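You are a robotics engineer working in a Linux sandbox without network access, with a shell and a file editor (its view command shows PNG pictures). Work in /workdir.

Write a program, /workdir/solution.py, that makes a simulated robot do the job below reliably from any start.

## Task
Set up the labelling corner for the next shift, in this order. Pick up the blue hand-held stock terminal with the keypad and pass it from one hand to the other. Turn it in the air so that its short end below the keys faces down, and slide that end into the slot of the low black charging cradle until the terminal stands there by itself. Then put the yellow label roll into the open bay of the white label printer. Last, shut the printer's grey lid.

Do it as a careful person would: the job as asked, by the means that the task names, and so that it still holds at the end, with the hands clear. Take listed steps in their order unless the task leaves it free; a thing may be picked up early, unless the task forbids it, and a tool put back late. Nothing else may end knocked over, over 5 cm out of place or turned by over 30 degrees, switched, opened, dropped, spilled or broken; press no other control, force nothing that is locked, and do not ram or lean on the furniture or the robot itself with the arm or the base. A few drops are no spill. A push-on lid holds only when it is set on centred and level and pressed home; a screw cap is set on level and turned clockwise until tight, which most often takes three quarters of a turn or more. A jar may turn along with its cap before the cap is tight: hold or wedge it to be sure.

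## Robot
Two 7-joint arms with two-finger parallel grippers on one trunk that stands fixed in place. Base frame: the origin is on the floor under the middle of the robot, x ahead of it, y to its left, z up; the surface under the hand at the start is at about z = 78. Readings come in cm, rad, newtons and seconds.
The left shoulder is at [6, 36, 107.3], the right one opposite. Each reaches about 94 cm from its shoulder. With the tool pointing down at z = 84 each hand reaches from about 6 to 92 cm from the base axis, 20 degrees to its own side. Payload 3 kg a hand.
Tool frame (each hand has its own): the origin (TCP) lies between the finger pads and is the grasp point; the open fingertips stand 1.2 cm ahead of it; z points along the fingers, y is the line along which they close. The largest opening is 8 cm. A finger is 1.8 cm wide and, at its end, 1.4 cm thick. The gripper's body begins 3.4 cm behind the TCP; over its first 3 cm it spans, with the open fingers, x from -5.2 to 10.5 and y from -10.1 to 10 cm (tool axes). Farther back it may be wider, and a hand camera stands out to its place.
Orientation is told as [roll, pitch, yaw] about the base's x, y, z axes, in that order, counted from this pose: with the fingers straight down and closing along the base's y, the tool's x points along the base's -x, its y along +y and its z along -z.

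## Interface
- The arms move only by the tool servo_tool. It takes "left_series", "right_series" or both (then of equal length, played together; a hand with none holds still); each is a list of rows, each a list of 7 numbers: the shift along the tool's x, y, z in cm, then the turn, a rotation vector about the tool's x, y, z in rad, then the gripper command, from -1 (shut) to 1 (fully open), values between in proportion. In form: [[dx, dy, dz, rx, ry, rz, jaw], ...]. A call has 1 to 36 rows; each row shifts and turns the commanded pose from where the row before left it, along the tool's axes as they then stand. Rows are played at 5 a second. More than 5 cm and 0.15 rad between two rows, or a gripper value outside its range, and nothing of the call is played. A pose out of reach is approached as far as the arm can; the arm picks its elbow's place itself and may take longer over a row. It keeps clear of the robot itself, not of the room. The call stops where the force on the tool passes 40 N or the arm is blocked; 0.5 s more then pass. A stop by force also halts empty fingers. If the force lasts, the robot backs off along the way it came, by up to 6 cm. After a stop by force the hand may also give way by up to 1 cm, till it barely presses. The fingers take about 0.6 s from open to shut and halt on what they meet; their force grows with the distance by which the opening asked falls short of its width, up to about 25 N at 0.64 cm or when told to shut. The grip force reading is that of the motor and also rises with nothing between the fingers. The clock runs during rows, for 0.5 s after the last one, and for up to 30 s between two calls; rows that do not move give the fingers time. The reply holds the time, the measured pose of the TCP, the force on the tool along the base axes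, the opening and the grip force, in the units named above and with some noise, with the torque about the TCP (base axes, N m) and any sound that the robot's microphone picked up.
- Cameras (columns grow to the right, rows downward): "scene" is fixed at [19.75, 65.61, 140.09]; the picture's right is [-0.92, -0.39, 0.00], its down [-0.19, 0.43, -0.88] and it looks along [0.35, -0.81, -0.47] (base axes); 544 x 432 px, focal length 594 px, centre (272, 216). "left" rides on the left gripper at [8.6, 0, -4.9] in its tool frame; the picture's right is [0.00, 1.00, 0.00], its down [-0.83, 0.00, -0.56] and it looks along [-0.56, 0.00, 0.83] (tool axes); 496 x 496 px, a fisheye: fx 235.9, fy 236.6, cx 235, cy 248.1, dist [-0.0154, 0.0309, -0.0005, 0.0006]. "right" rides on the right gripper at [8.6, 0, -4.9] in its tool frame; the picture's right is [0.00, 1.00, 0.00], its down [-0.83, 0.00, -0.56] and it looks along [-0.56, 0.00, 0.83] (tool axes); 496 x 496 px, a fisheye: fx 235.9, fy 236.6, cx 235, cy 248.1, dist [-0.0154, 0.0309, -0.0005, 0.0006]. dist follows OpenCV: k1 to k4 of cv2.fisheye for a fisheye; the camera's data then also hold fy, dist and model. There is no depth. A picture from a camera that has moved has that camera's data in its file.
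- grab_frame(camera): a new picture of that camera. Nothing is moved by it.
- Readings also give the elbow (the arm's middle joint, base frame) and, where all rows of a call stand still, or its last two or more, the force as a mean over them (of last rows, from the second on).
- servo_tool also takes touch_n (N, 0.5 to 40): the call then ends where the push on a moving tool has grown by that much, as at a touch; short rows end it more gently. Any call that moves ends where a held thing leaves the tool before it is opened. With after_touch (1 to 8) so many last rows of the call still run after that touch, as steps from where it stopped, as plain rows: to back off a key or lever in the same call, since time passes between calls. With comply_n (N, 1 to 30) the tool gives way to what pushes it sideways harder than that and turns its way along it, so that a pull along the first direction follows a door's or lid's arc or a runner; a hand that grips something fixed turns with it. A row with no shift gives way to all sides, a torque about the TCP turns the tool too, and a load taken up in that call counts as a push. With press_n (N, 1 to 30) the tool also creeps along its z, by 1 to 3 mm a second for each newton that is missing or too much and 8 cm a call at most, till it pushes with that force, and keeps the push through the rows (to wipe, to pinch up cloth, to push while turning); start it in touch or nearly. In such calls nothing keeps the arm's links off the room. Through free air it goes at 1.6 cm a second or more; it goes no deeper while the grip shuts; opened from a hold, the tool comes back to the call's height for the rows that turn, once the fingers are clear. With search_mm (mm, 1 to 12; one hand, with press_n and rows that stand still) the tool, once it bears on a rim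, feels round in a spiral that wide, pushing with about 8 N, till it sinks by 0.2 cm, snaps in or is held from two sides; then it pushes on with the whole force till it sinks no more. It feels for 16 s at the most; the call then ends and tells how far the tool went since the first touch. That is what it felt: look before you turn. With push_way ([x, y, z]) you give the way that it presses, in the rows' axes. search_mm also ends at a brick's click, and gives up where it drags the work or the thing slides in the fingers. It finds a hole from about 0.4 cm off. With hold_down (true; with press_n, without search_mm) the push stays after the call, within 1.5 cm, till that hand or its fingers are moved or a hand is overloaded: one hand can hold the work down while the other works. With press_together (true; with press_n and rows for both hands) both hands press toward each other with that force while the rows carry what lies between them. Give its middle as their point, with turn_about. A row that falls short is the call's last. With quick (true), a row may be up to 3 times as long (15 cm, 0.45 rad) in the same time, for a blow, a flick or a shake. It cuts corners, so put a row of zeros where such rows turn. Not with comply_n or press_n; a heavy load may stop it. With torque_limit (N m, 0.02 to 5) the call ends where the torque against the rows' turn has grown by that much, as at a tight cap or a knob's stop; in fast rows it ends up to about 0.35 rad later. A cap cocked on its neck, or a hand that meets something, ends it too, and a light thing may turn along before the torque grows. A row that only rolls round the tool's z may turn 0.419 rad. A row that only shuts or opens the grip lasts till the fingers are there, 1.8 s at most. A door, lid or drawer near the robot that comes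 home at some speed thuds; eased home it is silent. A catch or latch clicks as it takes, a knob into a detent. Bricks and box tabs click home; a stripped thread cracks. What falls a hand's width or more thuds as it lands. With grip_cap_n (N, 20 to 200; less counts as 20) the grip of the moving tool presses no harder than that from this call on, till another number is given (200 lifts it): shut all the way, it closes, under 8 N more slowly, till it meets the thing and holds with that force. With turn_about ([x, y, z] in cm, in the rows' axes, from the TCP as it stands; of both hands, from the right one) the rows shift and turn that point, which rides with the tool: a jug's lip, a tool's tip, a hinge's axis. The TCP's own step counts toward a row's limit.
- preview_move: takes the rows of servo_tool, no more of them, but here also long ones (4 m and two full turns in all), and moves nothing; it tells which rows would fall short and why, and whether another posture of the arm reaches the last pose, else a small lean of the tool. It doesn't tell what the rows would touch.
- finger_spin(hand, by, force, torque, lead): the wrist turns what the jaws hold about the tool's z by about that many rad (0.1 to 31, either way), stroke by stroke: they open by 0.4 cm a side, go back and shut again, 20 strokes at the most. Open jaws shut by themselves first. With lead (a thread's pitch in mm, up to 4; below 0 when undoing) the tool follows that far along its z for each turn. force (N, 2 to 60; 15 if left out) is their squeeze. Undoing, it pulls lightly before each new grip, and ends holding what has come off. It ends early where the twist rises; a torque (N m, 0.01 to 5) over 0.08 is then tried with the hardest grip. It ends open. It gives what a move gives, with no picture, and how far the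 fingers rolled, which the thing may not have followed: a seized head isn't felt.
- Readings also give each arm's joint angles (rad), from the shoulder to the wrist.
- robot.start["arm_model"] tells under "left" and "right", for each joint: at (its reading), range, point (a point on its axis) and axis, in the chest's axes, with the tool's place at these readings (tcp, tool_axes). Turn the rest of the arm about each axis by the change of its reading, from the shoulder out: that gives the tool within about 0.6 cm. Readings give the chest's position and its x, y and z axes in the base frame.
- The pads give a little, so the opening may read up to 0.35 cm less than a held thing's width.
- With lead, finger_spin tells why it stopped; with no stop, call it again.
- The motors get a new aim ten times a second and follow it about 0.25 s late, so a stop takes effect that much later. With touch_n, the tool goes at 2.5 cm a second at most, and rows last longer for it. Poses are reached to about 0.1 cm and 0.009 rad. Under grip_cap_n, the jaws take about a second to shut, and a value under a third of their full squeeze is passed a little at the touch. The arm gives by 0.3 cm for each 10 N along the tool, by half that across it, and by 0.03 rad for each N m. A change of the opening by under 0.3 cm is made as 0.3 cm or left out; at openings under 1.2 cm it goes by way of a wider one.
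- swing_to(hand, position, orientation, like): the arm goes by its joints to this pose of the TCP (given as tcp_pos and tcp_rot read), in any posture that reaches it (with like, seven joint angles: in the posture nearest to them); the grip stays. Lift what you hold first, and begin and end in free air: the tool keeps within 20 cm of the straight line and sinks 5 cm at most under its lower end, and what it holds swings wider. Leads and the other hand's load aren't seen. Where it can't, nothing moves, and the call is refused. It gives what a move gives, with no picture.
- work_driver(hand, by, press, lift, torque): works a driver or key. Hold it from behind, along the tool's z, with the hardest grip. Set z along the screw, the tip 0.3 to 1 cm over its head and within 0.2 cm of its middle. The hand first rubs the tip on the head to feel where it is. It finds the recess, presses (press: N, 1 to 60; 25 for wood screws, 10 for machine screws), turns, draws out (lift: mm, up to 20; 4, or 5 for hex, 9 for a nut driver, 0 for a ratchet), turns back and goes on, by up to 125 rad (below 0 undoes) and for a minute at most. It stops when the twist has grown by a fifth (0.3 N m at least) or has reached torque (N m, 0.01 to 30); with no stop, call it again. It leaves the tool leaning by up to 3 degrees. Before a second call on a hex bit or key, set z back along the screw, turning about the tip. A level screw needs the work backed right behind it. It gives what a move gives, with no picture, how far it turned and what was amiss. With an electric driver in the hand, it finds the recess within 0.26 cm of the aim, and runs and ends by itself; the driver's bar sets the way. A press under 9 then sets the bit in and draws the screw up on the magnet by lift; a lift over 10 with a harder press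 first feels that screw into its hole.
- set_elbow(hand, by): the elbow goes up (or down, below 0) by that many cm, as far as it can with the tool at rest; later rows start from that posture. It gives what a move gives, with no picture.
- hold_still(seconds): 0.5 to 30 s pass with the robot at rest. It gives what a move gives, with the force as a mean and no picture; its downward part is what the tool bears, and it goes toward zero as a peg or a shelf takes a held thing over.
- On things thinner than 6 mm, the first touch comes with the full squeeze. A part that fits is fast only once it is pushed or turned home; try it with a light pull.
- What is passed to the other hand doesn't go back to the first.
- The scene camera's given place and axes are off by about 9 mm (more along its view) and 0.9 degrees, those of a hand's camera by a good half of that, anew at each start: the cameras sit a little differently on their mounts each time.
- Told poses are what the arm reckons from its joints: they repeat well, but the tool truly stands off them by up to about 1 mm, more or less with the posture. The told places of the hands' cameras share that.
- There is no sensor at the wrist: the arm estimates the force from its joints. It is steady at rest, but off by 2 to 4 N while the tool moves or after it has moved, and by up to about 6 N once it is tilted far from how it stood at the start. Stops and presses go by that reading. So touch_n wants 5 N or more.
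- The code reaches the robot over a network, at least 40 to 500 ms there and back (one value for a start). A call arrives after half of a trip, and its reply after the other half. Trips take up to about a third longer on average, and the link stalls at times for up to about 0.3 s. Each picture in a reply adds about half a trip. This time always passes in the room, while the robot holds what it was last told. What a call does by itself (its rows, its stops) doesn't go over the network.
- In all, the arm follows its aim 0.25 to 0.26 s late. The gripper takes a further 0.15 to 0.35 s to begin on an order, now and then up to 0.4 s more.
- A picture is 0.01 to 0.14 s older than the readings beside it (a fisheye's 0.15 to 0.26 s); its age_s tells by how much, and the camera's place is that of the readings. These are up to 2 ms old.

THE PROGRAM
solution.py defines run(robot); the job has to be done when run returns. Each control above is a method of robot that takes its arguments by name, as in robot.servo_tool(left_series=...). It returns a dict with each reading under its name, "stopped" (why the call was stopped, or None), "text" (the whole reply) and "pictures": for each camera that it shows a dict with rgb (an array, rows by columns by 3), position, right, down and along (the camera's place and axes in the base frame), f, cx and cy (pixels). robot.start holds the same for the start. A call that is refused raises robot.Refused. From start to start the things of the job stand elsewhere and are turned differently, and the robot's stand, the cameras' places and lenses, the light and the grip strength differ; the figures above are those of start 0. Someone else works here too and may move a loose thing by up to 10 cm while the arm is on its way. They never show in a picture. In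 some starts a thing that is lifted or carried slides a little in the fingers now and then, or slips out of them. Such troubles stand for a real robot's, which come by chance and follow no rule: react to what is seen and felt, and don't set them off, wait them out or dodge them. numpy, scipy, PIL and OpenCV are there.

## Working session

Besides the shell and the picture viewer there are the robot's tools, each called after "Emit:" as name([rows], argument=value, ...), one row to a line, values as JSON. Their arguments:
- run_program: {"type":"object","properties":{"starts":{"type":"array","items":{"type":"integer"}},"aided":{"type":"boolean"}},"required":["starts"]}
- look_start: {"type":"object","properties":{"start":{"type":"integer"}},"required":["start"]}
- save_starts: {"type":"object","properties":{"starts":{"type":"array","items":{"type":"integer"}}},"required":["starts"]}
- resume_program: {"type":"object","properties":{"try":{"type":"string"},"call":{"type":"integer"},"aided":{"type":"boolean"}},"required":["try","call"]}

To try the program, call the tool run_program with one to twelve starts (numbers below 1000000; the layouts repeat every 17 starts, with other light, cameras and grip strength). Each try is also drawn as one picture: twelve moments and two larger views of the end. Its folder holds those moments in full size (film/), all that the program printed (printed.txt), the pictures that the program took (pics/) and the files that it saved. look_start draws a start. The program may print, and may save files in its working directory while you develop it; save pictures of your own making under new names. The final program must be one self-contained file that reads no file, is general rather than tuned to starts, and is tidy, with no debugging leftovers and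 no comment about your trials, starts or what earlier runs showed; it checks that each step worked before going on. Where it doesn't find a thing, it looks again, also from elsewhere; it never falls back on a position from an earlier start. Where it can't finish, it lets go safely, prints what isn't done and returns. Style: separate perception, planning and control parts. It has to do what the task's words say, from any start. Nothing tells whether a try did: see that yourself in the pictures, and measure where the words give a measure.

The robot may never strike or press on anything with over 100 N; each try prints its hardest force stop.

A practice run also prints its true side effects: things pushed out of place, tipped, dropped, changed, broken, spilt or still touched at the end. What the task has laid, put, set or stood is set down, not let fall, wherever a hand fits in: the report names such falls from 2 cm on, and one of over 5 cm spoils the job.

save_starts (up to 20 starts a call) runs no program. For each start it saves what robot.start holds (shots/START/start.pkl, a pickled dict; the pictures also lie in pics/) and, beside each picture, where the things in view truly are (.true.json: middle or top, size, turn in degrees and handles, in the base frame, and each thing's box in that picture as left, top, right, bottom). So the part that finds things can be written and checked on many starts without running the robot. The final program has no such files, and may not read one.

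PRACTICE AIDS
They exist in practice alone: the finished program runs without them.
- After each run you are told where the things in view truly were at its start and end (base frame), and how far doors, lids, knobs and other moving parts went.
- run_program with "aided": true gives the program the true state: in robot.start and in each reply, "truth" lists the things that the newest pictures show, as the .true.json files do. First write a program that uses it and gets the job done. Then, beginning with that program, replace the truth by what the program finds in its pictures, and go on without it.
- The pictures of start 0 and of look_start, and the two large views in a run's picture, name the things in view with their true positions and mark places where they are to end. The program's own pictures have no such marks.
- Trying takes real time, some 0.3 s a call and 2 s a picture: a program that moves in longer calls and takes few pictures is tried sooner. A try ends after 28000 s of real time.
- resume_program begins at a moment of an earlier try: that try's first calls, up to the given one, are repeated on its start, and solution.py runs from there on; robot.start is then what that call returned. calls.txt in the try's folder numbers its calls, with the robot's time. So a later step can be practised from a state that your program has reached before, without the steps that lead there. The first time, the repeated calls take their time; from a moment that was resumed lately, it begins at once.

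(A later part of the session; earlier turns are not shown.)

Emit:
run_program(starts=[79,90,71,70,74,75,76,77,81,83], aided=true)

```text
start 79: the program ran to its end; ended at 348 s after 239 calls; force stops 0; side effects: none; picture: runs/023_start79/film.png
truly, at the start (base frame, cm): stock terminal middle [44.8, 3.0, 79.2], turned -90.0 degrees; charging cradle well top [75.0, 15.0, 79.8], turned -90.0 degrees; label roll middle [32.1, 5.0, 81.1], turned 91.0 degrees; printer roll bay top [69.7, -1.0, 79.4], turned -90.0 degrees; printer lid middle [76.3, -1.0, 92.9], turned to 100.0 degrees (shut 0.0, open 100.0); printer power key middle [60.2, 3.0, 87.0], slid to -0.0 (shut 0.0, open 0.2); price checker middle [71.0, -25.0, 88.0], turned -90.0 degrees; charging cradle middle [75.0, 15.0, 81.8], turned -90.0 degrees; print key middle [60.2, -5.0, 87.0], slid to -0.0 (shut 0.0, open 0.2); rubber stamp middle [45.0, -30.0, 81.9], turned -90.0 degrees; kids wash bottle middle [60.2, -53.9, 90.8], turned -87.0 degrees; dome cap middle [57.0, -49.3, 86.1], turned 88.0 degrees; price checker clear key middle [67.2, -27.8, 81.2], slid to -0.0 (shut 0.0, open 0.2); price checker power key middle [67.2, -22.2, 81.2], slid to -0.0 (shut 0.0, open 0.2)
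truly, at the end (base frame, cm): stock terminal middle [38.0, -8.0, 79.2], turned -98.0 degrees; charging cradle well top [75.0, 15.0, 79.8], turned -90.0 degrees; label roll middle [32.1, 5.0, 81.1], turned 91.0 degrees; printer roll bay top [69.7, -1.0, 79.4], turned -90.0 degrees; printer lid middle [76.3, -1.0, 92.9], turned to 100.0 degrees (shut 0.0, open 100.0); terminal three key middle [38.6, -9.9, 80.4], slid to -0.0 (shut 0.0, open 0.2); terminal six key middle [37.1, -9.7, 80.4], slid to -0.0 (shut 0.0, open 0.2); terminal two key middle [38.8, -8.1, 80.4], slid to -0.0 (shut 0.0, open 0.2); terminal nine key middle [35.6, -9.5, 80.4], slid to -0.0 (shut 0.0, open 0.2); terminal five key middle [37.3, -7.9, 80.4], slid to -0.0 (shut 0.0, open 0.2); terminal eight key middle [35.9, -7.7, 80.4], slid to -0.0 (shut 0.0, open 0.2); terminal enter key middle [34.1, -9.3, 80.4], slid to -0.0 (shut 0.0, open 0.2); terminal one key middle [39.1, -6.3, 80.4], slid to -0.0 (shut 0.0, open 0.2); terminal four key middle [37.6, -6.1, 80.4], slid to -0.0 (shut 0.0, open 0.2); terminal zero key middle [34.4, -7.5, 80.4], slid to -0.0 (shut 0.0, open 0.2); terminal seven key middle [36.1, -5.9, 80.4], slid to -0.0 (shut 0.0, open 0.2)
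truly, parts that move: printer lid turns from 0 (shut) to 100 (open) degrees: 100 at the start, 100 to 100 on the way, 100 at the end; printer power key slides from 0 (shut) to 2 (open) mm: -0 at the start, -0 to -0 on the way, -0 at the end; print key slides from 0 (shut) to 2 (open) mm: -0 at the start, -0 to -0 on the way, -0 at the end; price checker clear key slides from 0 (shut) to 2 (open) mm: -0 at the start, -0 to -0 on the way, -0 at the end; price checker power key slides from 0 (shut) to 2 (open) mm: -0 at the start, -0 to -0 on the way, -0 at the end; terminal one key slides from 0 (shut) to 2 (open) mm: -0 at the start, -0 to -0 on the way, -0 at the end; terminal four key slides from 0 (shut) to 2 (open) mm: -0 at the start, -0 to -0 on the way, -0 at the end; terminal seven key slides from 0 (shut) to 2 (open) mm: -0 at the start, -0 to -0 on the way, -0 at the end
This grip on the terminal won't do; laying it down to take it anew.
Setback: the terminal slipped out of the right hand; trying again.
Setback: the terminal slipped out of the left hand; trying again.
This grip on the terminal won't do; laying it down to take it anew.
This grip on the terminal won't do; laying it down to take it anew.
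Setback: the terminal slipped out of the left hand; trying again.
Setback: the left hand didn't get where it should; trying again.
Setback: the left hand didn't get where it should; trying again.
Setback: the left hand didn't get where it should; trying again.
Setback: the left hand didn't get where it should; trying again.
Setback: the left hand didn't get where it should; trying again.
Stopped because the left hand didn't get where it should. Not done: docking the terminal, loading the roll, shutting the lid.

start 90: the program ran to its end; ended at 202 s after 130 calls; force stops 0; side effects: none; picture: runs/023_start90/film.png
truly, at the start (base frame, cm): stock terminal middle [44.8, 3.0, 79.2], turned -90.0 degrees; charging cradle well top [75.0, 15.0, 79.8], turned -90.0 degrees; label roll middle [29.4, 4.6, 81.1], turned 9.0 degrees; printer roll bay top [69.7, -1.0, 79.4], turned -90.0 degrees; printer lid middle [76.3, -1.0, 92.9], turned to 100.0 degrees (shut 0.0, open 100.0); price checker middle [71.0, -25.0, 88.0], turned -90.0 degrees; print key middle [60.2, -5.0, 87.0], slid to -0.0 (shut 0.0, open 0.2); price checker power key middle [67.2, -22.2, 81.2], slid to -0.0 (shut 0.0, open 0.2); price checker clear key middle [67.2, -27.8, 81.2], slid to -0.0 (shut 0.0, open 0.2); rubber stamp middle [45.0, -30.0, 81.9], turned -90.0 degrees; printer power key middle [60.2, 3.0, 87.0], slid to -0.0 (shut 0.0, open 0.2); label printer middle [64.5, -1.0, 82.9], turned -90.0 degrees; dome cap middle [57.0, -49.3, 86.1], turned 88.0 degrees; kids wash bottle middle [60.2, -53.9, 90.8], turned -87.0 degrees; terminal one key middle [45.6, 4.8, 80.4], slid to -0.0 (shut 0.0, open 0.2); kids wash bottle middle [64.5, -49.5, 86.1], turned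 88.0 degrees
truly, at the end (base frame, cm): stock terminal middle [75.0, 14.8, 87.6], turned -90.0 degrees; label roll middle [69.3, -1.0, 82.5], turned 9.0 degrees; printer lid middle [69.7, -1.0, 87.4], turned to -0.0 degrees (shut 0.0, open 100.0); rubber stamp middle [45.0, -30.0, 81.9], turned -90.0 degrees; dome cap middle [57.0, -49.3, 86.1], turned 88.0 degrees; kids wash bottle middle [60.2, -53.9, 90.8], turned -87.0 degrees; print key middle [60.2, -5.0, 87.0], slid to -0.0 (shut 0.0, open 0.2); price checker middle [71.0, -25.0, 88.0], turned -90.0 degrees; price checker power key middle [67.2, -22.2, 81.2], slid to -0.0 (shut 0.0, open 0.2); kids wash bottle middle [64.5, -49.5, 86.1], turned 88.0 degrees; dome cap middle [67.7, -53.5, 91.1], turned -87.0 degrees; kids wash bottle middle [61.7, -51.1, 81.2], turned -100.0 degrees; printer power key middle [60.2, 3.0, 87.0], slid to -0.0 (shut 0.0, open 0.2); kids wash bottle middle [62.6, -58.5, 86.3], turned -84.0 degrees; kids wash bottle middle [59.9, -64.7, 91.4], turned -100.0 degrees
truly, parts that move: printer lid turns from 0 (shut) to 100 (open) degrees: 100 at the start, -0 to 100 on the way, -0 at the end; print key slides from 0 (shut) to 2 (open) mm: -0 at the start, -0 to -0 on the way, -0 at the end; price checker power key slides from 0 (shut) to 2 (open) mm: -0 at the start, -0 to -0 on the way, -0 at the end; price checker clear key slides from 0 (shut) to 2 (open) mm: -0 at the start, -0 to -0 on the way, -0 at the end; printer power key slides from 0 (shut) to 2 (open) mm: -0 at the start, -0 to -0 on the way, -0 at the end; terminal one key slides from 0 (shut) to 2 (open) mm: -0 at the start, -0 to -0 on the way, -0 at the end; terminal four key slides from 0 (shut) to 2 (open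) mm: -0 at the start, -0 to -0 on the way, -0 at the end; terminal seven key slides from 0 (shut) to 2 (open) mm: -0 at the start, -0 to -0 on the way, -0 at the end
Done: the terminal stands in its cradle, the roll is in the printer and the lid is shut.

start 71: the program ran to its end; ended at 202 s after 129 calls; force stops 0; side effects: none; picture: runs/023_start71/film.png
truly, at the start (base frame, cm): stock terminal middle [44.7, 3.0, 79.2], turned -90.0 degrees; charging cradle well top [75.0, 15.0, 79.8], turned -90.0 degrees; label roll middle [36.3, -12.1, 81.1], turned -34.0 degrees; printer roll bay top [69.8, -1.0, 79.4], turned -90.0 degrees; printer lid middle [76.3, -1.0, 92.9], turned to 100.0 degrees (shut 0.0, open 100.0); price checker middle [71.0, -25.0, 88.0], turned -90.0 degrees; kids wash bottle middle [60.2, -53.9, 90.8], turned -87.0 degrees; dome cap middle [57.0, -49.3, 86.1], turned 88.0 degrees; price checker clear key middle [67.2, -27.8, 81.2], slid to -0.0 (shut 0.0, open 0.2); dome cap middle [67.7, -53.5, 91.1], turned -87.0 degrees; price checker power key middle [67.2, -22.2, 81.2], slid to -0.0 (shut 0.0, open 0.2); kids wash bottle middle [64.5, -49.5, 86.1], turned 88.0 degrees; printer power key middle [60.2, 3.0, 87.0], slid to -0.0 (shut 0.0, open 0.2); rubber stamp middle [45.0, -30.0, 81.9], turned -90.0 degrees; print key middle [60.2, -5.0, 87.0], slid to -0.0 (shut 0.0, open 0.2); kids wash bottle middle [61.7, -51.1, 81.2], turned -100.0 degrees
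truly, at the end (base frame, cm): stock terminal middle [75.0, 15.0, 87.6], turned -90.0 degrees; label roll middle [69.3, -1.1, 82.5], turned -34.0 degrees; printer lid middle [69.7, -1.0, 87.4], turned to -0.0 degrees (shut 0.0, open 100.0); rubber stamp middle [45.0, -30.0, 81.9], turned -90.0 degrees; dome cap middle [57.0, -49.3, 86.1], turned 88.0 degrees; kids wash bottle middle [60.2, -53.9, 90.8], turned -87.0 degrees; print key middle [60.2, -5.0, 87.0], slid to -0.0 (shut 0.0, open 0.2); price checker middle [71.0, -25.0, 88.0], turned -90.0 degrees; price checker clear key middle [67.2, -27.8, 81.2], slid to -0.0 (shut 0.0, open 0.2); price checker power key middle [67.2, -22.2, 81.2], slid to -0.0 (shut 0.0, open 0.2); kids wash bottle middle [64.5, -49.5, 86.1], turned 88.0 degrees; dome cap middle [67.7, -53.5, 91.1], turned -87.0 degrees; kids wash bottle middle [61.7, -51.1, 81.2], turned -100.0 degrees; printer power key middle [60.2, 3.0, 87.0], slid to -0.0 (shut 0.0, open 0.2); kids wash bottle middle [60.0, -64.7, 91.4], turned -100.0 degrees
truly, parts that move: printer lid turns from 0 (shut) to 100 (open) degrees: 100 at the start, -0 to 100 on the way, -0 at the end; price checker clear key slides from 0 (shut) to 2 (open) mm: -0 at the start, -0 to -0 on the way, -0 at the end; price checker power key slides from 0 (shut) to 2 (open) mm: -0 at the start, -0 to -0 on the way, -0 at the end; printer power key slides from 0 (shut) to 2 (open) mm: -0 at the start, -0 to -0 on the way, -0 at the end; print key slides from 0 (shut) to 2 (open) mm: -0 at the start, -0 to -0 on the way, -0 at the end; terminal one key slides from 0 (shut) to 2 (open) mm: -0 at the start, -0 to -0 on the way, -0 at the end; terminal four key slides from 0 (shut) to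 2 (open) mm: -0 at the start, -0 to -0 on the way, -0 at the end; terminal seven key slides from 0 (shut) to 2 (open) mm: -0 at the start, -0 to -0 on the way, -0 at the end
Done: the terminal stands in its cradle, the roll is in the printer and the lid is shut.

start 70: the program ran to its end; ended at 318 s after 201 calls; force stops 0; side effects: none; picture: runs/023_start70/film.png
truly, at the start (base frame, cm): stock terminal middle [44.8, 3.0, 79.2], turned -90.0 degrees; charging cradle well top [75.0, 15.0, 79.8], turned -90.0 degrees; label roll middle [24.7, -9.0, 81.1], turned -15.0 degrees; printer roll bay top [69.7, -1.0, 79.4], turned -90.0 degrees; printer lid middle [76.3, -1.0, 92.9], turned to 100.0 degrees (shut 0.0, open 100.0); print key middle [60.2, -5.0, 87.0], slid to -0.0 (shut 0.0, open 0.2); rubber stamp middle [45.0, -30.0, 81.9], turned -90.0 degrees; printer power key middle [60.2, 3.0, 87.0], slid to -0.0 (shut 0.0, open 0.2); price checker middle [71.0, -25.0, 88.0], turned -90.0 degrees; price checker power key middle [67.2, -22.2, 81.2], slid to -0.0 (shut 0.0, open 0.2); price checker clear key middle [67.2, -27.8, 81.2], slid to -0.0 (shut 0.0, open 0.2); terminal three key middle [45.6, 1.2, 80.4], slid to -0.0 (shut 0.0, open 0.2); terminal six key middle [44.1, 1.2, 80.4], slid to -0.0 (shut 0.0, open 0.2); terminal nine key middle [42.6, 1.2, 80.4], slid to -0.0 (shut 0.0, open 0.2); terminal enter key middle [41.1, 1.2, 80.4], slid to -0.0 (shut 0.0, open 0.2); terminal two key middle [45.6, 3.0, 80.4], slid to -0.0 (shut 0.0, open 0.2)
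truly, at the end (base frame, cm): stock terminal middle [74.8, 15.0, 87.6], turned -90.0 degrees; charging cradle well top [75.0, 15.0, 79.8], turned -90.0 degrees; printer lid middle [69.7, -1.0, 87.4], turned to -0.0 degrees (shut 0.0, open 100.0); rubber stamp middle [45.0, -30.0, 81.9], turned -90.0 degrees; dome cap middle [57.0, -49.3, 86.1], turned 88.0 degrees; kids wash bottle middle [60.2, -53.9, 90.8], turned -87.0 degrees; print key middle [60.2, -5.0, 87.0], slid to -0.0 (shut 0.0, open 0.2); price checker middle [71.0, -25.0, 88.0], turned -90.0 degrees; price checker clear key middle [67.2, -27.8, 81.2], slid to -0.0 (shut 0.0, open 0.2); price checker power key middle [67.2, -22.2, 81.2], slid to -0.0 (shut 0.0, open 0.2); kids wash bottle middle [64.5, -49.5, 86.1], turned 88.0 degrees; dome cap middle [67.7, -53.5, 91.1], turned -87.0 degrees; kids wash bottle middle [61.7, -51.1, 81.2], turned -100.0 degrees; terminal one key middle [73.6, 16.8, 88.4], slid to -0.0 (shut 0.0, open 0.2); terminal two key middle [73.6, 15.0, 88.4], slid to -0.0 (shut 0.0, open 0.2); printer power key middle [60.2, 3.0, 87.0], slid to -0.0 (shut 0.0, open 0.2)
truly, parts that move: printer lid turns from 0 (shut) to 100 (open) degrees: 100 at the start, -0 to 100 on the way, -0 at the end; print key slides from 0 (shut) to 2 (open) mm: -0 at the start, -0 to -0 on the way, -0 at the end; printer power key slides from 0 (shut) to 2 (open) mm: -0 at the start, -0 to -0 on the way, -0 at the end; price checker power key slides from 0 (shut) to 2 (open) mm: -0 at the start, -0 to -0 on the way, -0 at the end; price checker clear key slides from 0 (shut) to 2 (open) mm: -0 at the start, -0 to -0 on the way, -0 at the end; terminal three key slides from 0 (shut) to 2 (open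) mm: -0 at the start, -0 to -0 on the way, -0 at the end; terminal six key slides from 0 (shut) to 2 (open) mm: -0 at the start, -0 to -0 on the way, -0 at the end; terminal nine key slides from 0 (shut) to 2 (open) mm: -0 at the start, -0 to -0 on the way, -0 at the end
Setback: the terminal slipped out of the right hand; trying again.
Setback: the terminal slipped out of the left hand; trying again.
This grip on the terminal won't do; laying it down to take it anew.
Done: the terminal stands in its cradle, the roll is in the printer and the lid is shut.

start 74: the program ran to its end; ended at 194 s after 129 calls; force stops 1, the hardest at 40 N; side effects: none; picture: runs/023_start74/film.png
truly, at the start (base frame, cm): stock terminal middle [44.8, 3.0, 79.2], turned -90.0 degrees; charging cradle well top [75.0, 15.0, 79.8], turned -90.0 degrees; label roll middle [25.4, -5.3, 81.1], turned -97.0 degrees; printer roll bay top [69.7, -1.0, 79.4], turned -90.0 degrees; printer lid middle [76.3, -1.0, 92.9], turned to 100.0 degrees (shut 0.0, open 100.0); price checker middle [71.0, -25.0, 88.0], turned -90.0 degrees; print key middle [60.2, -5.0, 87.0], slid to -0.0 (shut 0.0, open 0.2); rubber stamp middle [45.0, -30.0, 81.9], turned -90.0 degrees; price checker power key middle [67.2, -22.2, 81.2], slid to -0.0 (shut 0.0, open 0.2); price checker clear key middle [67.2, -27.8, 81.2], slid to -0.0 (shut 0.0, open 0.2); dome cap middle [57.0, -49.3, 86.1], turned 88.0 degrees; kids wash bottle middle [60.2, -53.9, 90.8], turned -87.0 degrees; printer power key middle [60.2, 3.0, 87.0], slid to -0.0 (shut 0.0, open 0.2); dome cap middle [67.7, -53.5, 91.1], turned -87.0 degrees; kids wash bottle middle [64.5, -49.5, 86.1], turned 88.0 degrees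; label printer middle [64.5, -1.0, 82.9], turned -90.0 degrees
truly, at the end (base frame, cm): stock terminal middle [75.1, 14.9, 87.6], turned -90.0 degrees; label roll middle [69.4, -0.8, 82.5], turned -98.0 degrees; printer lid middle [69.7, -1.0, 87.4], turned to -0.0 degrees (shut 0.0, open 100.0); rubber stamp middle [45.0, -30.0, 81.9], turned -90.0 degrees; dome cap middle [57.0, -49.3, 86.1], turned 88.0 degrees; kids wash bottle middle [60.2, -53.9, 90.8], turned -87.0 degrees; print key middle [60.2, -5.0, 87.0], slid to -0.0 (shut 0.0, open 0.2); price checker middle [71.0, -25.0, 88.0], turned -90.0 degrees; price checker clear key middle [67.2, -27.8, 81.2], slid to -0.0 (shut 0.0, open 0.2); kids wash bottle middle [64.5, -49.5, 86.1], turned 88.0 degrees; dome cap middle [67.7, -53.5, 91.1], turned -87.0 degrees; kids wash bottle middle [61.7, -51.1, 81.2], turned -100.0 degrees; printer power key middle [60.2, 3.0, 87.0], slid to -0.0 (shut 0.0, open 0.2)
truly, parts that move: printer lid turns from 0 (shut) to 100 (open) degrees: 100 at the start, -0 to 100 on the way, -0 at the end; print key slides from 0 (shut) to 2 (open) mm: -0 at the start, -0 to -0 on the way, -0 at the end; price checker power key slides from 0 (shut) to 2 (open) mm: -0 at the start, -0 to -0 on the way, -0 at the end; price checker clear key slides from 0 (shut) to 2 (open) mm: -0 at the start, -0 to -0 on the way, -0 at the end; printer power key slides from 0 (shut) to 2 (open) mm: -0 at the start, -0 to -0 on the way, -0 at the end; terminal one key slides from 0 (shut) to 2 (open) mm: -0 at the start, -0 to -0 on the way, -0 at the end; terminal four key slides from 0 (shut) to 2 (open) mm: -0 at the start, -0 to -0 on the way, -0 at the end; terminal seven key slides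 from 0 (shut) to 2 (open) mm: -0 at the start, -0 to -0 on the way, -0 at the end
Done: the terminal stands in its cradle, the roll is in the printer and the lid is shut.

start 75: the program ran to its end; ended at 252 s after 155 calls; force stops 0; side effects: none; picture: runs/023_start75/film.png
truly, at the start (base frame, cm): stock terminal middle [49.8, 3.0, 79.2], turned -90.0 degrees; charging cradle well top [80.0, 15.0, 79.8], turned -90.0 degrees; label roll middle [44.6, -10.3, 81.1], turned -57.0 degrees; printer roll bay top [74.7, -1.0, 79.4], turned -90.0 degrees; printer lid middle [81.3, -1.0, 92.9], turned to 100.0 degrees (shut 0.0, open 100.0); price checker middle [76.0, -25.0, 88.0], turned -90.0 degrees; print key middle [65.2, -5.0, 87.0], slid to -0.0 (shut 0.0, open 0.2); printer power key middle [65.2, 3.0, 87.0], slid to -0.0 (shut 0.0, open 0.2); price checker power key middle [72.2, -22.2, 81.2], slid to -0.0 (shut 0.0, open 0.2); terminal one key middle [50.6, 4.8, 80.4], slid to -0.0 (shut 0.0, open 0.2); price checker clear key middle [72.2, -27.8, 81.2], slid to -0.0 (shut 0.0, open 0.2); rubber stamp middle [50.0, -30.0, 81.9], turned -90.0 degrees; terminal four key middle [49.1, 4.8, 80.4], slid to -0.0 (shut 0.0, open 0.2); terminal seven key middle [47.6, 4.8, 80.4], slid to -0.0 (shut 0.0, open 0.2); terminal clear key middle [46.1, 4.8, 80.4], slid to -0.0 (shut 0.0, open 0.2); terminal two key middle [50.6, 3.0, 80.4], slid to -0.0 (shut 0.0, open 0.2)
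truly, at the end (base frame, cm): stock terminal middle [79.9, 15.0, 87.6], turned -91.0 degrees; charging cradle well top [80.0, 15.0, 79.8], turned -90.0 degrees; label roll middle [74.3, -1.1, 82.5], turned -57.0 degrees; printer lid middle [74.7, -1.0, 87.4], turned to -0.0 degrees (shut 0.0, open 100.0); rubber stamp middle [50.0, -30.0, 81.9], turned -90.0 degrees; dome cap middle [62.0, -49.3, 86.1], turned 88.0 degrees; kids wash bottle middle [65.2, -53.9, 90.8], turned -87.0 degrees; print key middle [65.2, -5.0, 87.0], slid to -0.0 (shut 0.0, open 0.2); price checker clear key middle [72.2, -27.8, 81.2], slid to -0.0 (shut 0.0, open 0.2); price checker power key middle [72.2, -22.2, 81.2], slid to -0.0 (shut 0.0, open 0.2); price checker middle [76.0, -25.0, 88.0], turned -90.0 degrees; kids wash bottle middle [69.5, -49.5, 86.1], turned 88.0 degrees; kids wash bottle middle [66.7, -51.1, 81.2], turned -100.0 degrees
truly, parts that move: printer lid turns from 0 (shut) to 100 (open) degrees: 100 at the start, -0 to 100 on the way, -0 at the end; print key slides from 0 (shut) to 2 (open) mm: -0 at the start, -0 to -0 on the way, -0 at the end; printer power key slides from 0 (shut) to 2 (open) mm: -0 at the start, -0 to -0 on the way, -0 at the end; price checker power key slides from 0 (shut) to 2 (open) mm: -0 at the start, -0 to -0 on the way, -0 at the end; terminal one key slides from 0 (shut) to 2 (open) mm: -0 at the start, -0 to -0 on the way, -0 at the end; price checker clear key slides from 0 (shut) to 2 (open) mm: -0 at the start, -0 to -0 on the way, -0 at the end; terminal four key slides from 0 (shut) to 2 (open) mm: -0 at the start, -0 to -0 on the way, -0 at the end; terminal seven key slides from 0 (shut) to 2 (open) mm: -0 at the start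, -0 to -0 on the way, -0 at the end
Setback: the terminal slipped out of the right hand; trying again.
Done: the terminal stands in its cradle, the roll is in the printer and the lid is shut.

start 76: the program ran to its end; ended at 194 s after 130 calls; force stops 0; side effects: none; picture: runs/023_start76/film.png
truly, at the start (base frame, cm): stock terminal middle [44.7, -2.0, 79.2], turned -90.0 degrees; charging cradle well top [75.0, 10.0, 79.8], turned -90.0 degrees; label roll middle [24.5, -24.2, 81.1], turned 129.0 degrees; printer roll bay top [69.7, -6.0, 79.4], turned -90.0 degrees; printer lid middle [76.3, -6.0, 92.9], turned to 100.0 degrees (shut 0.0, open 100.0); printer power key middle [60.2, -2.0, 87.0], slid to -0.0 (shut 0.0, open 0.2); rubber stamp middle [45.0, -35.0, 81.9], turned -90.0 degrees; price checker middle [71.0, -30.0, 88.0], turned -90.0 degrees; print key middle [60.2, -10.0, 87.0], slid to -0.0 (shut 0.0, open 0.2); dome cap middle [57.0, -54.3, 86.1], turned 88.0 degrees; kids wash bottle middle [60.2, -58.9, 90.8], turned -87.0 degrees; price checker clear key middle [67.2, -32.8, 81.2], slid to -0.0 (shut 0.0, open 0.2); price checker power key middle [67.2, -27.2, 81.2], slid to -0.0 (shut 0.0, open 0.2); terminal one key middle [45.6, -0.2, 80.4], slid to -0.0 (shut 0.0, open 0.2); dome cap middle [67.7, -58.5, 91.1], turned -87.0 degrees; terminal four key middle [44.1, -0.2, 80.4], slid to -0.0 (shut 0.0, open 0.2)
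truly, at the end (base frame, cm): stock terminal middle [75.0, 9.9, 87.6], turned -90.0 degrees; label roll middle [71.2, -5.6, 82.5], turned 133.0 degrees; printer lid middle [69.7, -6.0, 87.4], turned to -0.0 degrees (shut 0.0, open 100.0); rubber stamp middle [45.0, -35.0, 81.9], turned -90.0 degrees; print key middle [60.2, -10.0, 87.0], slid to -0.0 (shut 0.0, open 0.2); price checker middle [71.0, -30.0, 88.0], turned -90.0 degrees; dome cap middle [57.0, -54.3, 86.1], turned 88.0 degrees; price checker clear key middle [67.2, -32.8, 81.2], slid to -0.0 (shut 0.0, open 0.2); printer power key middle [60.2, -2.0, 87.0], slid to -0.0 (shut 0.0, open 0.2); kids wash bottle middle [60.2, -58.9, 90.8], turned -87.0 degrees; label printer middle [64.5, -6.0, 82.9], turned -90.0 degrees; kids wash bottle middle [64.5, -54.5, 86.1], turned 88.0 degrees
truly, parts that move: printer lid turns from 0 (shut) to 100 (open) degrees: 100 at the start, -0 to 100 on the way, -0 at the end; printer power key slides from 0 (shut) to 2 (open) mm: -0 at the start, -0 to -0 on the way, -0 at the end; print key slides from 0 (shut) to 2 (open) mm: -0 at the start, -0 to -0 on the way, -0 at the end; price checker clear key slides from 0 (shut) to 2 (open) mm: -0 at the start, -0 to -0 on the way, -0 at the end; price checker power key slides from 0 (shut) to 2 (open) mm: -0 at the start, -0 to -0 on the way, -0 at the end; terminal one key slides from 0 (shut) to 2 (open) mm: -0 at the start, -0 to -0 on the way, -0 at the end; terminal four key slides from 0 (shut) to 2 (open) mm: -0 at the start, -0 to -0 on the way, -0 at the end; terminal nine key slides from 0 (shut) to 2 (open) mm: -0 at the start, -0 to -0 on the way, -0 at the end
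Done: the terminal stands in its cradle, the roll is in the printer and the lid is shut.

start 77: the program ran to its end; ended at 329 s after 213 calls; force stops 0; side effects: none; picture: runs/023_start77/film.png
truly, at the start (base frame, cm): stock terminal middle [44.8, 3.0, 79.2], turned -90.0 degrees; charging cradle well top [75.0, 15.0, 79.8], turned -90.0 degrees; label roll middle [46.4, -15.8, 81.1], turned 124.0 degrees; printer lid middle [76.3, -1.0, 92.9], turned to 100.0 degrees (shut 0.0, open 100.0); print key middle [60.2, -5.0, 87.0], slid to -0.0 (shut 0.0, open 0.2); printer power key middle [60.2, 3.0, 87.0], slid to -0.0 (shut 0.0, open 0.2); price checker middle [71.0, -25.0, 88.0], turned -90.0 degrees; terminal one key middle [45.6, 4.8, 80.4], slid to -0.0 (shut 0.0, open 0.2); rubber stamp middle [45.0, -30.0, 81.9], turned -90.0 degrees; terminal four key middle [44.1, 4.8, 80.4], slid to -0.0 (shut 0.0, open 0.2); terminal seven key middle [42.6, 4.8, 80.4], slid to -0.0 (shut 0.0, open 0.2); price checker power key middle [67.2, -22.2, 81.2], slid to -0.0 (shut 0.0, open 0.2); terminal two key middle [45.6, 3.0, 80.4], slid to -0.0 (shut 0.0, open 0.2); terminal clear key middle [41.1, 4.8, 80.4], slid to -0.0 (shut 0.0, open 0.2); terminal five key middle [44.1, 3.0, 80.4], slid to -0.0 (shut 0.0, open 0.2); terminal eight key middle [42.6, 3.0, 80.4], slid to -0.0 (shut 0.0, open 0.2)
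truly, at the end (base frame, cm): stock terminal middle [75.3, 15.2, 87.6], turned -90.0 degrees; charging cradle well top [75.3, 15.1, 79.8], turned -90.0 degrees; label roll middle [69.3, -1.0, 82.5], turned 102.0 degrees; printer lid middle [69.7, -1.0, 87.4], turned to -0.0 degrees (shut 0.0, open 100.0); rubber stamp middle [45.0, -30.0, 81.9], turned -90.0 degrees; dome cap middle [57.0, -49.3, 86.1], turned 88.0 degrees; kids wash bottle middle [60.2, -53.9, 90.8], turned -87.0 degrees; print key middle [60.2, -5.0, 87.0], slid to -0.0 (shut 0.0, open 0.2); price checker middle [71.0, -25.0, 88.0], turned -90.0 degrees; price checker clear key middle [67.2, -27.8, 81.2], slid to -0.0 (shut 0.0, open 0.2); price checker power key middle [67.2, -22.2, 81.2], slid to -0.0 (shut 0.0, open 0.2); kids wash bottle middle [64.5, -49.5, 86.1], turned 88.0 degrees; dome cap middle [67.7, -53.5, 91.1], turned -87.0 degrees; kids wash bottle middle [61.7, -51.1, 81.2], turned -100.0 degrees; terminal one key middle [74.1, 16.9, 88.4], slid to -0.0 (shut 0.0, open 0.2); terminal four key middle [74.1, 16.9, 86.9], slid to -0.0 (shut 0.0, open 0.2)
truly, parts that move: printer lid turns from 0 (shut) to 100 (open) degrees: 100 at the start, -0 to 100 on the way, -0 at the end; print key slides from 0 (shut) to 2 (open) mm: -0 at the start, -0 to -0 on the way, -0 at the end; printer power key slides from 0 (shut) to 2 (open) mm: -0 at the start, -0 to -0 on the way, -0 at the end; terminal one key slides from 0 (shut) to 2 (open) mm: -0 at the start, -0 to -0 on the way, -0 at the end; terminal four key slides from 0 (shut) to 2 (open) mm: -0 at the start, -0 to -0 on the way, -0 at the end; terminal seven key slides from 0 (shut) to 2 (open) mm: -0 at the start, -0 to -0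 on the way, -0 at the end; price checker power key slides from 0 (shut) to 2 (open) mm: -0 at the start, -0 to -0 on the way, -0 at the end; terminal two key slides from 0 (shut) to 2 (open) mm: -0 at the start, -0 to -0 on the way, -0 at the end
Setback: the terminal slipped out of the left hand; trying again.
This grip on the terminal won't do; laying it down to take it anew.
Setback: the terminal slipped out of the left hand; trying again.
Done: the terminal stands in its cradle, the roll is in the printer and the lid is shut.

start 81: the program ran to its end; ended at 244 s after 130 calls; force stops 0; side effects: none; picture: runs/023_start81/film.png
truly, at the start (base frame, cm): stock terminal middle [49.8, 8.0, 79.2], turned -90.0 degrees; charging cradle well top [80.0, 20.0, 79.8], turned -90.0 degrees; label roll middle [63.0, -26.3, 81.1], turned 20.0 degrees; printer roll bay top [74.8, 4.0, 79.4], turned -90.0 degrees; printer lid middle [81.3, 4.0, 92.9], turned to 100.0 degrees (shut 0.0, open 100.0); price checker middle [76.0, -20.0, 88.0], turned -90.0 degrees; price checker clear key middle [72.2, -22.8, 81.2], slid to -0.0 (shut 0.0, open 0.2); price checker power key middle [72.2, -17.2, 81.2], slid to -0.0 (shut 0.0, open 0.2); kids wash bottle middle [65.2, -48.9, 90.8], turned -87.0 degrees; print key middle [65.2, 0.0, 87.0], slid to -0.0 (shut 0.0, open 0.2); dome cap middle [72.7, -48.5, 91.1], turned -87.0 degrees; dome cap middle [62.0, -44.3, 86.1], turned 88.0 degrees; printer power key middle [65.2, 8.0, 87.0], slid to -0.0 (shut 0.0, open 0.2); kids wash bottle middle [69.5, -44.5, 86.1], turned 88.0 degrees; rubber stamp middle [50.0, -25.0, 81.9], turned -90.0 degrees; kids wash bottle middle [66.7, -46.1, 81.2], turned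 -100.0 degrees
truly, at the end (base frame, cm): stock terminal middle [80.1, 19.8, 87.6], turned -91.0 degrees; charging cradle well top [80.0, 20.0, 79.8], turned -90.0 degrees; label roll middle [75.3, 3.9, 82.5], turned -144.0 degrees; printer lid middle [74.7, 4.0, 87.4], turned to -0.0 degrees (shut 0.0, open 100.0); rubber stamp middle [50.0, -25.0, 81.9], turned -90.0 degrees; dome cap middle [62.0, -44.3, 86.1], turned 88.0 degrees; kids wash bottle middle [65.2, -48.9, 90.8], turned -87.0 degrees; kids wash bottle middle [66.7, -46.1, 81.2], turned -100.0 degrees; kids wash bottle middle [69.5, -44.5, 86.1], turned 88.0 degrees; dome cap middle [72.7, -48.5, 91.1], turned -87.0 degrees; printer power key middle [65.2, 8.0, 87.0], slid to -0.0 (shut 0.0, open 0.2); kids wash bottle middle [64.9, -59.7, 91.4], turned -100.0 degrees; kids wash bottle middle [67.6, -53.5, 86.3], turned -84.0 degrees; print key middle [65.2, 0.0, 87.0], slid to -0.0 (shut 0.0, open 0.2); price checker middle [76.0, -20.0, 88.0], turned -90.0 degrees
truly, parts that move: printer lid turns from 0 (shut) to 100 (open) degrees: 100 at the start, -0 to 100 on the way, -0 at the end; price checker clear key slides from 0 (shut) to 2 (open) mm: -0 at the start, -0 to -0 on the way, -0 at the end; price checker power key slides from 0 (shut) to 2 (open) mm: -0 at the start, -0 to -0 on the way, -0 at the end; print key slides from 0 (shut) to 2 (open) mm: -0 at the start, -0 to -0 on the way, -0 at the end; printer power key slides from 0 (shut) to 2 (open) mm: -0 at the start, -0 to -0 on the way, -0 at the end; terminal one key slides from 0 (shut) to 2 (open) mm: -0 at the start, -0 to -0 on the way, -0 at the end; terminal four key slides from 0 (shut) to 2 (open) mm: -0 at the start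, -0 to -0 on the way, -0 at the end; terminal seven key slides from 0 (shut) to 2 (open) mm: -0 at the start, -0 to -0 on the way, -0 at the end
Done: the terminal stands in its cradle, the roll is in the printer and the lid is shut.

start 83: the program ran to its end; ended at 197 s after 130 calls; force stops 0; side effects: none; picture: runs/023_start83/film.png
truly, at the start (base frame, cm): stock terminal middle [49.8, 8.0, 79.2], turned -90.0 degrees; charging cradle well top [80.0, 20.0, 79.8], turned -90.0 degrees; label roll middle [64.2, -19.0, 81.1], turned -66.0 degrees; printer lid middle [81.3, 4.0, 92.9], turned to 100.0 degrees (shut 0.0, open 100.0); printer power key middle [65.2, 8.0, 87.0], slid to -0.0 (shut 0.0, open 0.2); rubber stamp middle [50.0, -25.0, 81.9], turned -90.0 degrees; kids wash bottle middle [65.2, -48.9, 90.8], turned -87.0 degrees; dome cap middle [62.0, -44.3, 86.1], turned 88.0 degrees; price checker middle [76.0, -20.0, 88.0], turned -90.0 degrees; terminal one key middle [50.6, 9.8, 80.4], slid to -0.0 (shut 0.0, open 0.2); terminal four key middle [49.1, 9.8, 80.4], slid to -0.0 (shut 0.0, open 0.2); terminal seven key middle [47.6, 9.8, 80.4], slid to -0.0 (shut 0.0, open 0.2); terminal two key middle [50.6, 8.0, 80.4], slid to -0.0 (shut 0.0, open 0.2); terminal clear key middle [46.1, 9.8, 80.4], slid to -0.0 (shut 0.0, open 0.2); print key middle [65.2, 0.0, 87.0], slid to -0.0 (shut 0.0, open 0.2); terminal five key middle [49.1, 8.0, 80.4], slid to -0.0 (shut 0.0, open 0.2)
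truly, at the end (base frame, cm): stock terminal middle [79.9, 19.9, 87.6], turned -90.0 degrees; printer lid middle [74.7, 4.0, 87.4], turned to -0.0 degrees (shut 0.0, open 100.0); rubber stamp middle [50.0, -25.0, 81.9], turned -90.0 degrees; dome cap middle [62.0, -44.3, 86.1], turned 88.0 degrees; kids wash bottle middle [65.2, -48.9, 90.8], turned -87.0 degrees; kids wash bottle middle [66.7, -46.1, 81.2], turned -100.0 degrees; kids wash bottle middle [69.5, -44.5, 86.1], turned 88.0 degrees; dome cap middle [72.7, -48.5, 91.1], turned -87.0 degrees; printer power key middle [65.2, 8.0, 87.0], slid to -0.0 (shut 0.0, open 0.2); kids wash bottle middle [64.9, -59.7, 91.4], turned -100.0 degrees; price checker clear key middle [72.2, -22.8, 81.2], slid to -0.0 (shut 0.0, open 0.2); print key middle [65.2, 0.0, 87.0], slid to -0.0 (shut 0.0, open 0.2); price checker middle [76.0, -20.0, 88.0], turned -90.0 degrees; price checker power key middle [72.2, -17.2, 81.2], slid to -0.0 (shut 0.0, open 0.2)
truly, parts that move: printer lid turns from 0 (shut) to 100 (open) degrees: 100 at the start, -0 to 100 on the way, -0 at the end; printer power key slides from 0 (shut) to 2 (open) mm: -0 at the start, -0 to -0 on the way, -0 at the end; terminal one key slides from 0 (shut) to 2 (open) mm: -0 at the start, -0 to -0 on the way, -0 at the end; terminal four key slides from 0 (shut) to 2 (open) mm: -0 at the start, -0 to -0 on the way, -0 at the end; terminal seven key slides from 0 (shut) to 2 (open) mm: -0 at the start, -0 to -0 on the way, -0 at the end; terminal two key slides from 0 (shut) to 2 (open) mm: -0 at the start, -0 to -0 on the way, -0 at the end; terminal clear key slides from 0 (shut) to 2 (open) mm: -0 at the start, -0 to -0 on the way, -0 at the end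; print key slides from 0 (shut) to 2 (open) mm: -0 at the start, -0 to -0 on the way, -0 at the end
Done: the terminal stands in its cradle, the roll is in the printer and the lid is shut.
```

```bash
cd /workdir; grep -v "TRUE\|seed\|flip\|propped\|accept\|docked?" runs/023_start79/trace.txt | sed -n '13,200p' | grep -v "play .* 4 <.*F \[[^]]*\] *$\|touch_n': 8.0.*\] *$" | cut -c1-260 | sed 's/ F \[[^]]*\]//' | awk 'NR<=22 || /PRINT|short|stopped/ || NR>88' | head -90
```

```text
#26 t39 clutter [..]
#28 t42 preview right <40.73 2.97 79.93|0.0 20.0 -0.0> ok
#29 t45 play right 7 <40.73 2.97 89.93|0.0 20.0 -0.0>  err [-0.01  0.09  0.03] w 7.99  
#39 t58 in hand terminal 1 0.78 [ 0.26  0.    0.23  0.   -0.07  0.  ]
#40 t62 play right 3 <40.88 3.03 84.40|-0.1 20.7 -0.2>  err [-0.03 -0.02  0.01] w 7.01  
#40 t62 PRINT This grip on the terminal won't do; laying it down to take it anew.
#41 t62 preview right <34.89 -11.65 79.95|0.0 23.8 60.0> ok
#42 t67 play right 18 <34.89 -11.65 82.95|0.0 23.8 60.0>  err [ 0.1  -0.01 -0.05] w 5.88 stopped in row 18 (right hand): the held thing left the tool; the commanded 
#42 t67 PRINT Setback: the terminal slipped out of the right hand; trying again.
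#43 t68 play right 2 <35.77 -10.27 86.57|-0.4 23.5 59.9>  err [ 0.02 -0.01  0.06] w 0.00  
#44 t70 play right 7 <35.79 -10.28 109.00|-0.4 23.4 60.0>  err [-0.03  0.06 -0.03] w 0.00  
#45 t70 preview right <42.00 -28.00 112.00|0.0 0.0 20.0> ok
#46 t72 play right 7 <42.00 -28.00 112.00|-0.0 0.0 20.0>  err [ 0.09 -0.02 -0.08] w 0.00  
#47 t72 preview left <44.00 36.00 112.00|0.0 0.0 -20.0> ok
#49 t76 play right 5 <34.00 -15.66 103.00|-0.0 6.0 10.0>  err [-0.03  0.05 -0.02] w 7.99  
#52 t79 play right 3 <38.00 -7.66 103.00|-0.0 6.0 -10.0>  err [0.07 0.04 0.07] w 7.99  
#55 t80 preview right <36.42 -9.82 79.70|-0.0 0.0 60.0> ok
#56 t86 play right 10 <36.42 -9.82 89.70|-0.0 0.0 60.0>  err [-0.01  0.   -0.04] w 7.99  
#66 t98 in hand terminal 1 0.90 [-0.05  0.    0.17  0.   -0.    0.  ]
#67 t100 play right 3 <36.31 -9.67 84.18|-0.1 0.1 60.2>  err [ 0.02 -0.03  0.02] w 7.01  
#68 t100 preview right <42.00 -1.18 88.82|0.0 -24.8 90.0> ok
#69 t102 play right 7 <42.00 -1.18 88.82|0.0 -24.8 90.0>  err [0.06 0.02 0.1 ] w 7.01  
#90 t133 play left 9 <70.54 14.85 98.37|0.0 -0.0 -89.8>  err [-7.1  -0.06 -3.89] w 0.00 stopped in row 6 (left hand): the held thing left the tool; the commanded p 
#90 t133 PRINT Setback: the terminal slipped out of the left hand; trying again.
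#121 t179 PRINT This grip on the terminal won't do; laying it down to take it anew.
#125 t192 play left 16 <43.01 -8.00 78.64|-0.0 19.9 0.0> {'touch_n': 6.0} err [0.07 0.04 1.03] w 7.01 stopped in row 15 (left hand): the force on the tool changed by as much as  
#128 t195 preview left <31.50 -8.00 79.90|0.0 38.0 180.0> left hand would fall short: row 3, 4, 5, 6, 7 (row 3: the arm would meet the other arm; short by 1.8 cm and 0.506 rad; another posture of the arm reaches the last pose)
#129 t195 preview left <31.50 -8.00 79.70|0.0 38.0 180.0> left hand would fall short: row 3, 4, 5, 6, 7 (row 3: the arm would meet the other arm; short by 1.8 cm and 0.506 rad; another posture of the arm reaches the last pose)
#130 t195 preview left <31.50 -8.00 80.20|0.0 38.0 180.0> left hand would fall short: row 3, 4, 5, 6, 7 (row 3: the arm would meet the other arm; short by 1.8 cm and 0.506 rad; another posture of the arm reaches the last pose)
#131 t195 preview left <39.50 -8.00 79.70|0.0 0.0 180.0> left hand would fall short: row 3, 4, 5, 6, 7 (row 3: the arm would meet the other arm; short by 0.3 cm and 0.279 rad; another posture of the arm reaches the last pose)
#144 t212 PRINT This grip on the terminal won't do; laying it down to take it anew.
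#148 t227 play left 16 <34.77 -6.72 78.64|0.0 -0.7 150.0> {'touch_n': 6.0} err [-0.    0.04  1.11] w 7.01 stopped in row 14 (left hand): the force on the tool changed by as much as  
#166 t255 play left 23 <52.50 14.70 93.93|-0.0 -51.9 0.5>  err [-11.3  -25.18  -1.57] w 5.42 stopped in row 5 (left hand): the held thing left the tool; the commanded p 
#166 t255 PRINT Setback: the terminal slipped out of the left hand; trying again.
#182 t280 PRINT Setback: the left hand didn't get where it should; trying again.
#193 t294 play left 1 <39.20 -14.48 103.00|0.0 6.0 10.0>  err [ 0.56  0.93 -0.07] w 7.99  
#193 t294 PRINT Setback: the left hand didn't get where it should; trying again.
#194 t294 preview right <42.00 -28.00 112.00|0.0 0.0 20.0> right hand would fall short: row 2 (row 2: the arm would meet the other arm; short by 0.3 cm and 0.017 rad; no clear posture reaches the last pose from here; it does with the tool turned by [0.105, 0.2
#195 t295 play left 2 <39.76 -13.55 109.00|-1.7 6.1 9.9>  err [-0.13  0.15 -5.43] w 7.99  
#196 t299 play left 10 <58.81 14.91 105.96|-0.0 -17.1 0.0>  err [ 0.17 -0.82  0.8 ] w 7.99  
#197 t299 play left 1 <58.81 14.91 105.96|-0.0 -17.1 0.0>  err [0.04 0.04 0.01] w 7.99  
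#203 t307 play left 12 <39.20 -14.48 103.00|0.0 6.0 10.0>  err [ 0.61  0.99 -0.12] w 7.99  
#204 t308 play left 1 <39.20 -14.48 103.00|-0.0 6.0 10.0>  err [ 0.6   1.   -0.11] w 7.99  
#204 t308 PRINT Setback: the left hand didn't get where it should; trying again.
#205 t308 preview right <42.00 -28.00 112.00|0.0 0.0 20.0> ok
#206 t309 play left 2 <39.80 -13.48 109.00|-1.1 6.3 10.1>  err [-0.03  0.21 -5.16] w 7.99  
#207 t312 play left 10 <58.74 15.14 105.96|-0.0 -17.1 -0.3>  err [ 0.15 -0.74  0.66] w 7.99  
#208 t313 play left 1 <58.74 15.14 105.96|-0.0 -17.1 -0.3>  err [-0.12 -0.03 -0.09] w 7.99  
#214 t321 play left 12 <39.20 -14.48 103.00|0.0 6.0 10.0>  err [0.51 0.89 0.07] w 7.99  
#215 t322 play left 1 <39.20 -14.48 103.00|0.0 6.0 10.0>  err [0.52 0.9  0.05] w 7.99  
#215 t322 PRINT Setback: the left hand didn't get where it should; trying again.
#216 t322 preview right <42.00 -28.00 112.00|0.0 0.0 20.0> right hand would fall short: row 2 (row 2: the arm would meet the other arm; short by 0.4 cm and 0.017 rad; no clear posture reaches the last pose from here; it does with the tool turned by [0.105, 0.2
#217 t322 play left 2 <39.72 -13.58 109.00|-1.8 6.3 10.1>  err [-0.04  0.14 -5.3 ] w 7.99  
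#218 t325 play left 10 <58.78 15.03 105.96|-0.0 -17.1 -0.0>  err [ 0.26 -0.65  1.01] w 7.99  
#219 t326 play left 1 <58.78 15.03 105.96|-0.0 -17.1 -0.0>  err [-0.06 -0.1  -0.02] w 7.99  
#225 t333 play left 12 <39.20 -14.48 103.00|-0.0 6.0 10.0>  err [ 0.46  0.96 -0.14] w 7.99  
#226 t334 play left 1 <39.20 -14.48 103.00|0.0 6.0 10.0>  err [ 0.46  0.97 -0.16] w 7.99  
#226 t334 PRINT Setback: the left hand didn't get where it should; trying again.
#227 t334 preview right <42.00 -28.00 112.00|0.0 0.0 20.0> right hand would fall short: row 2 (row 2: the arm would meet the other arm; short by 0.4 cm and 0.017 rad; no clear posture reaches the last pose from here; it does with the tool turned by [0.105, 0.2
#228 t335 play left 2 <39.66 -13.51 109.00|-1.4 6.1 10.1>  err [-0.02  0.17 -5.6 ] w 7.99  
#229 t338 play left 10 <58.89 15.00 105.96|-0.0 -17.1 -0.1>  err [ 0.18 -0.67  0.79] w 7.99  
#230 t339 play left 1 <58.89 15.00 105.96|-0.0 -17.1 -0.1>  err [-0.04  0.01 -0.03] w 7.99  
#236 t346 play left 12 <39.20 -14.48 103.00|0.0 6.0 10.0>  err [ 0.35  1.06 -0.21] w 7.99  
#237 t347 play left 1 <39.20 -14.48 103.00|-0.0 6.0 10.0>  err [ 0.4   1.07 -0.21] w 7.99  
#237 t347 PRINT Stopped because the left hand didn't get where it should. Not done: docking the terminal, loading the roll, shutting the lid.
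#238 t347 preview right <42.00 -28.00 112.00|0.0 0.0 20.0> ok
#239 t348 play left 2 <39.60 -13.41 109.00|-1.3 6.0 9.9>  err [-0.02  0.14 -5.61] w 7.99  
```

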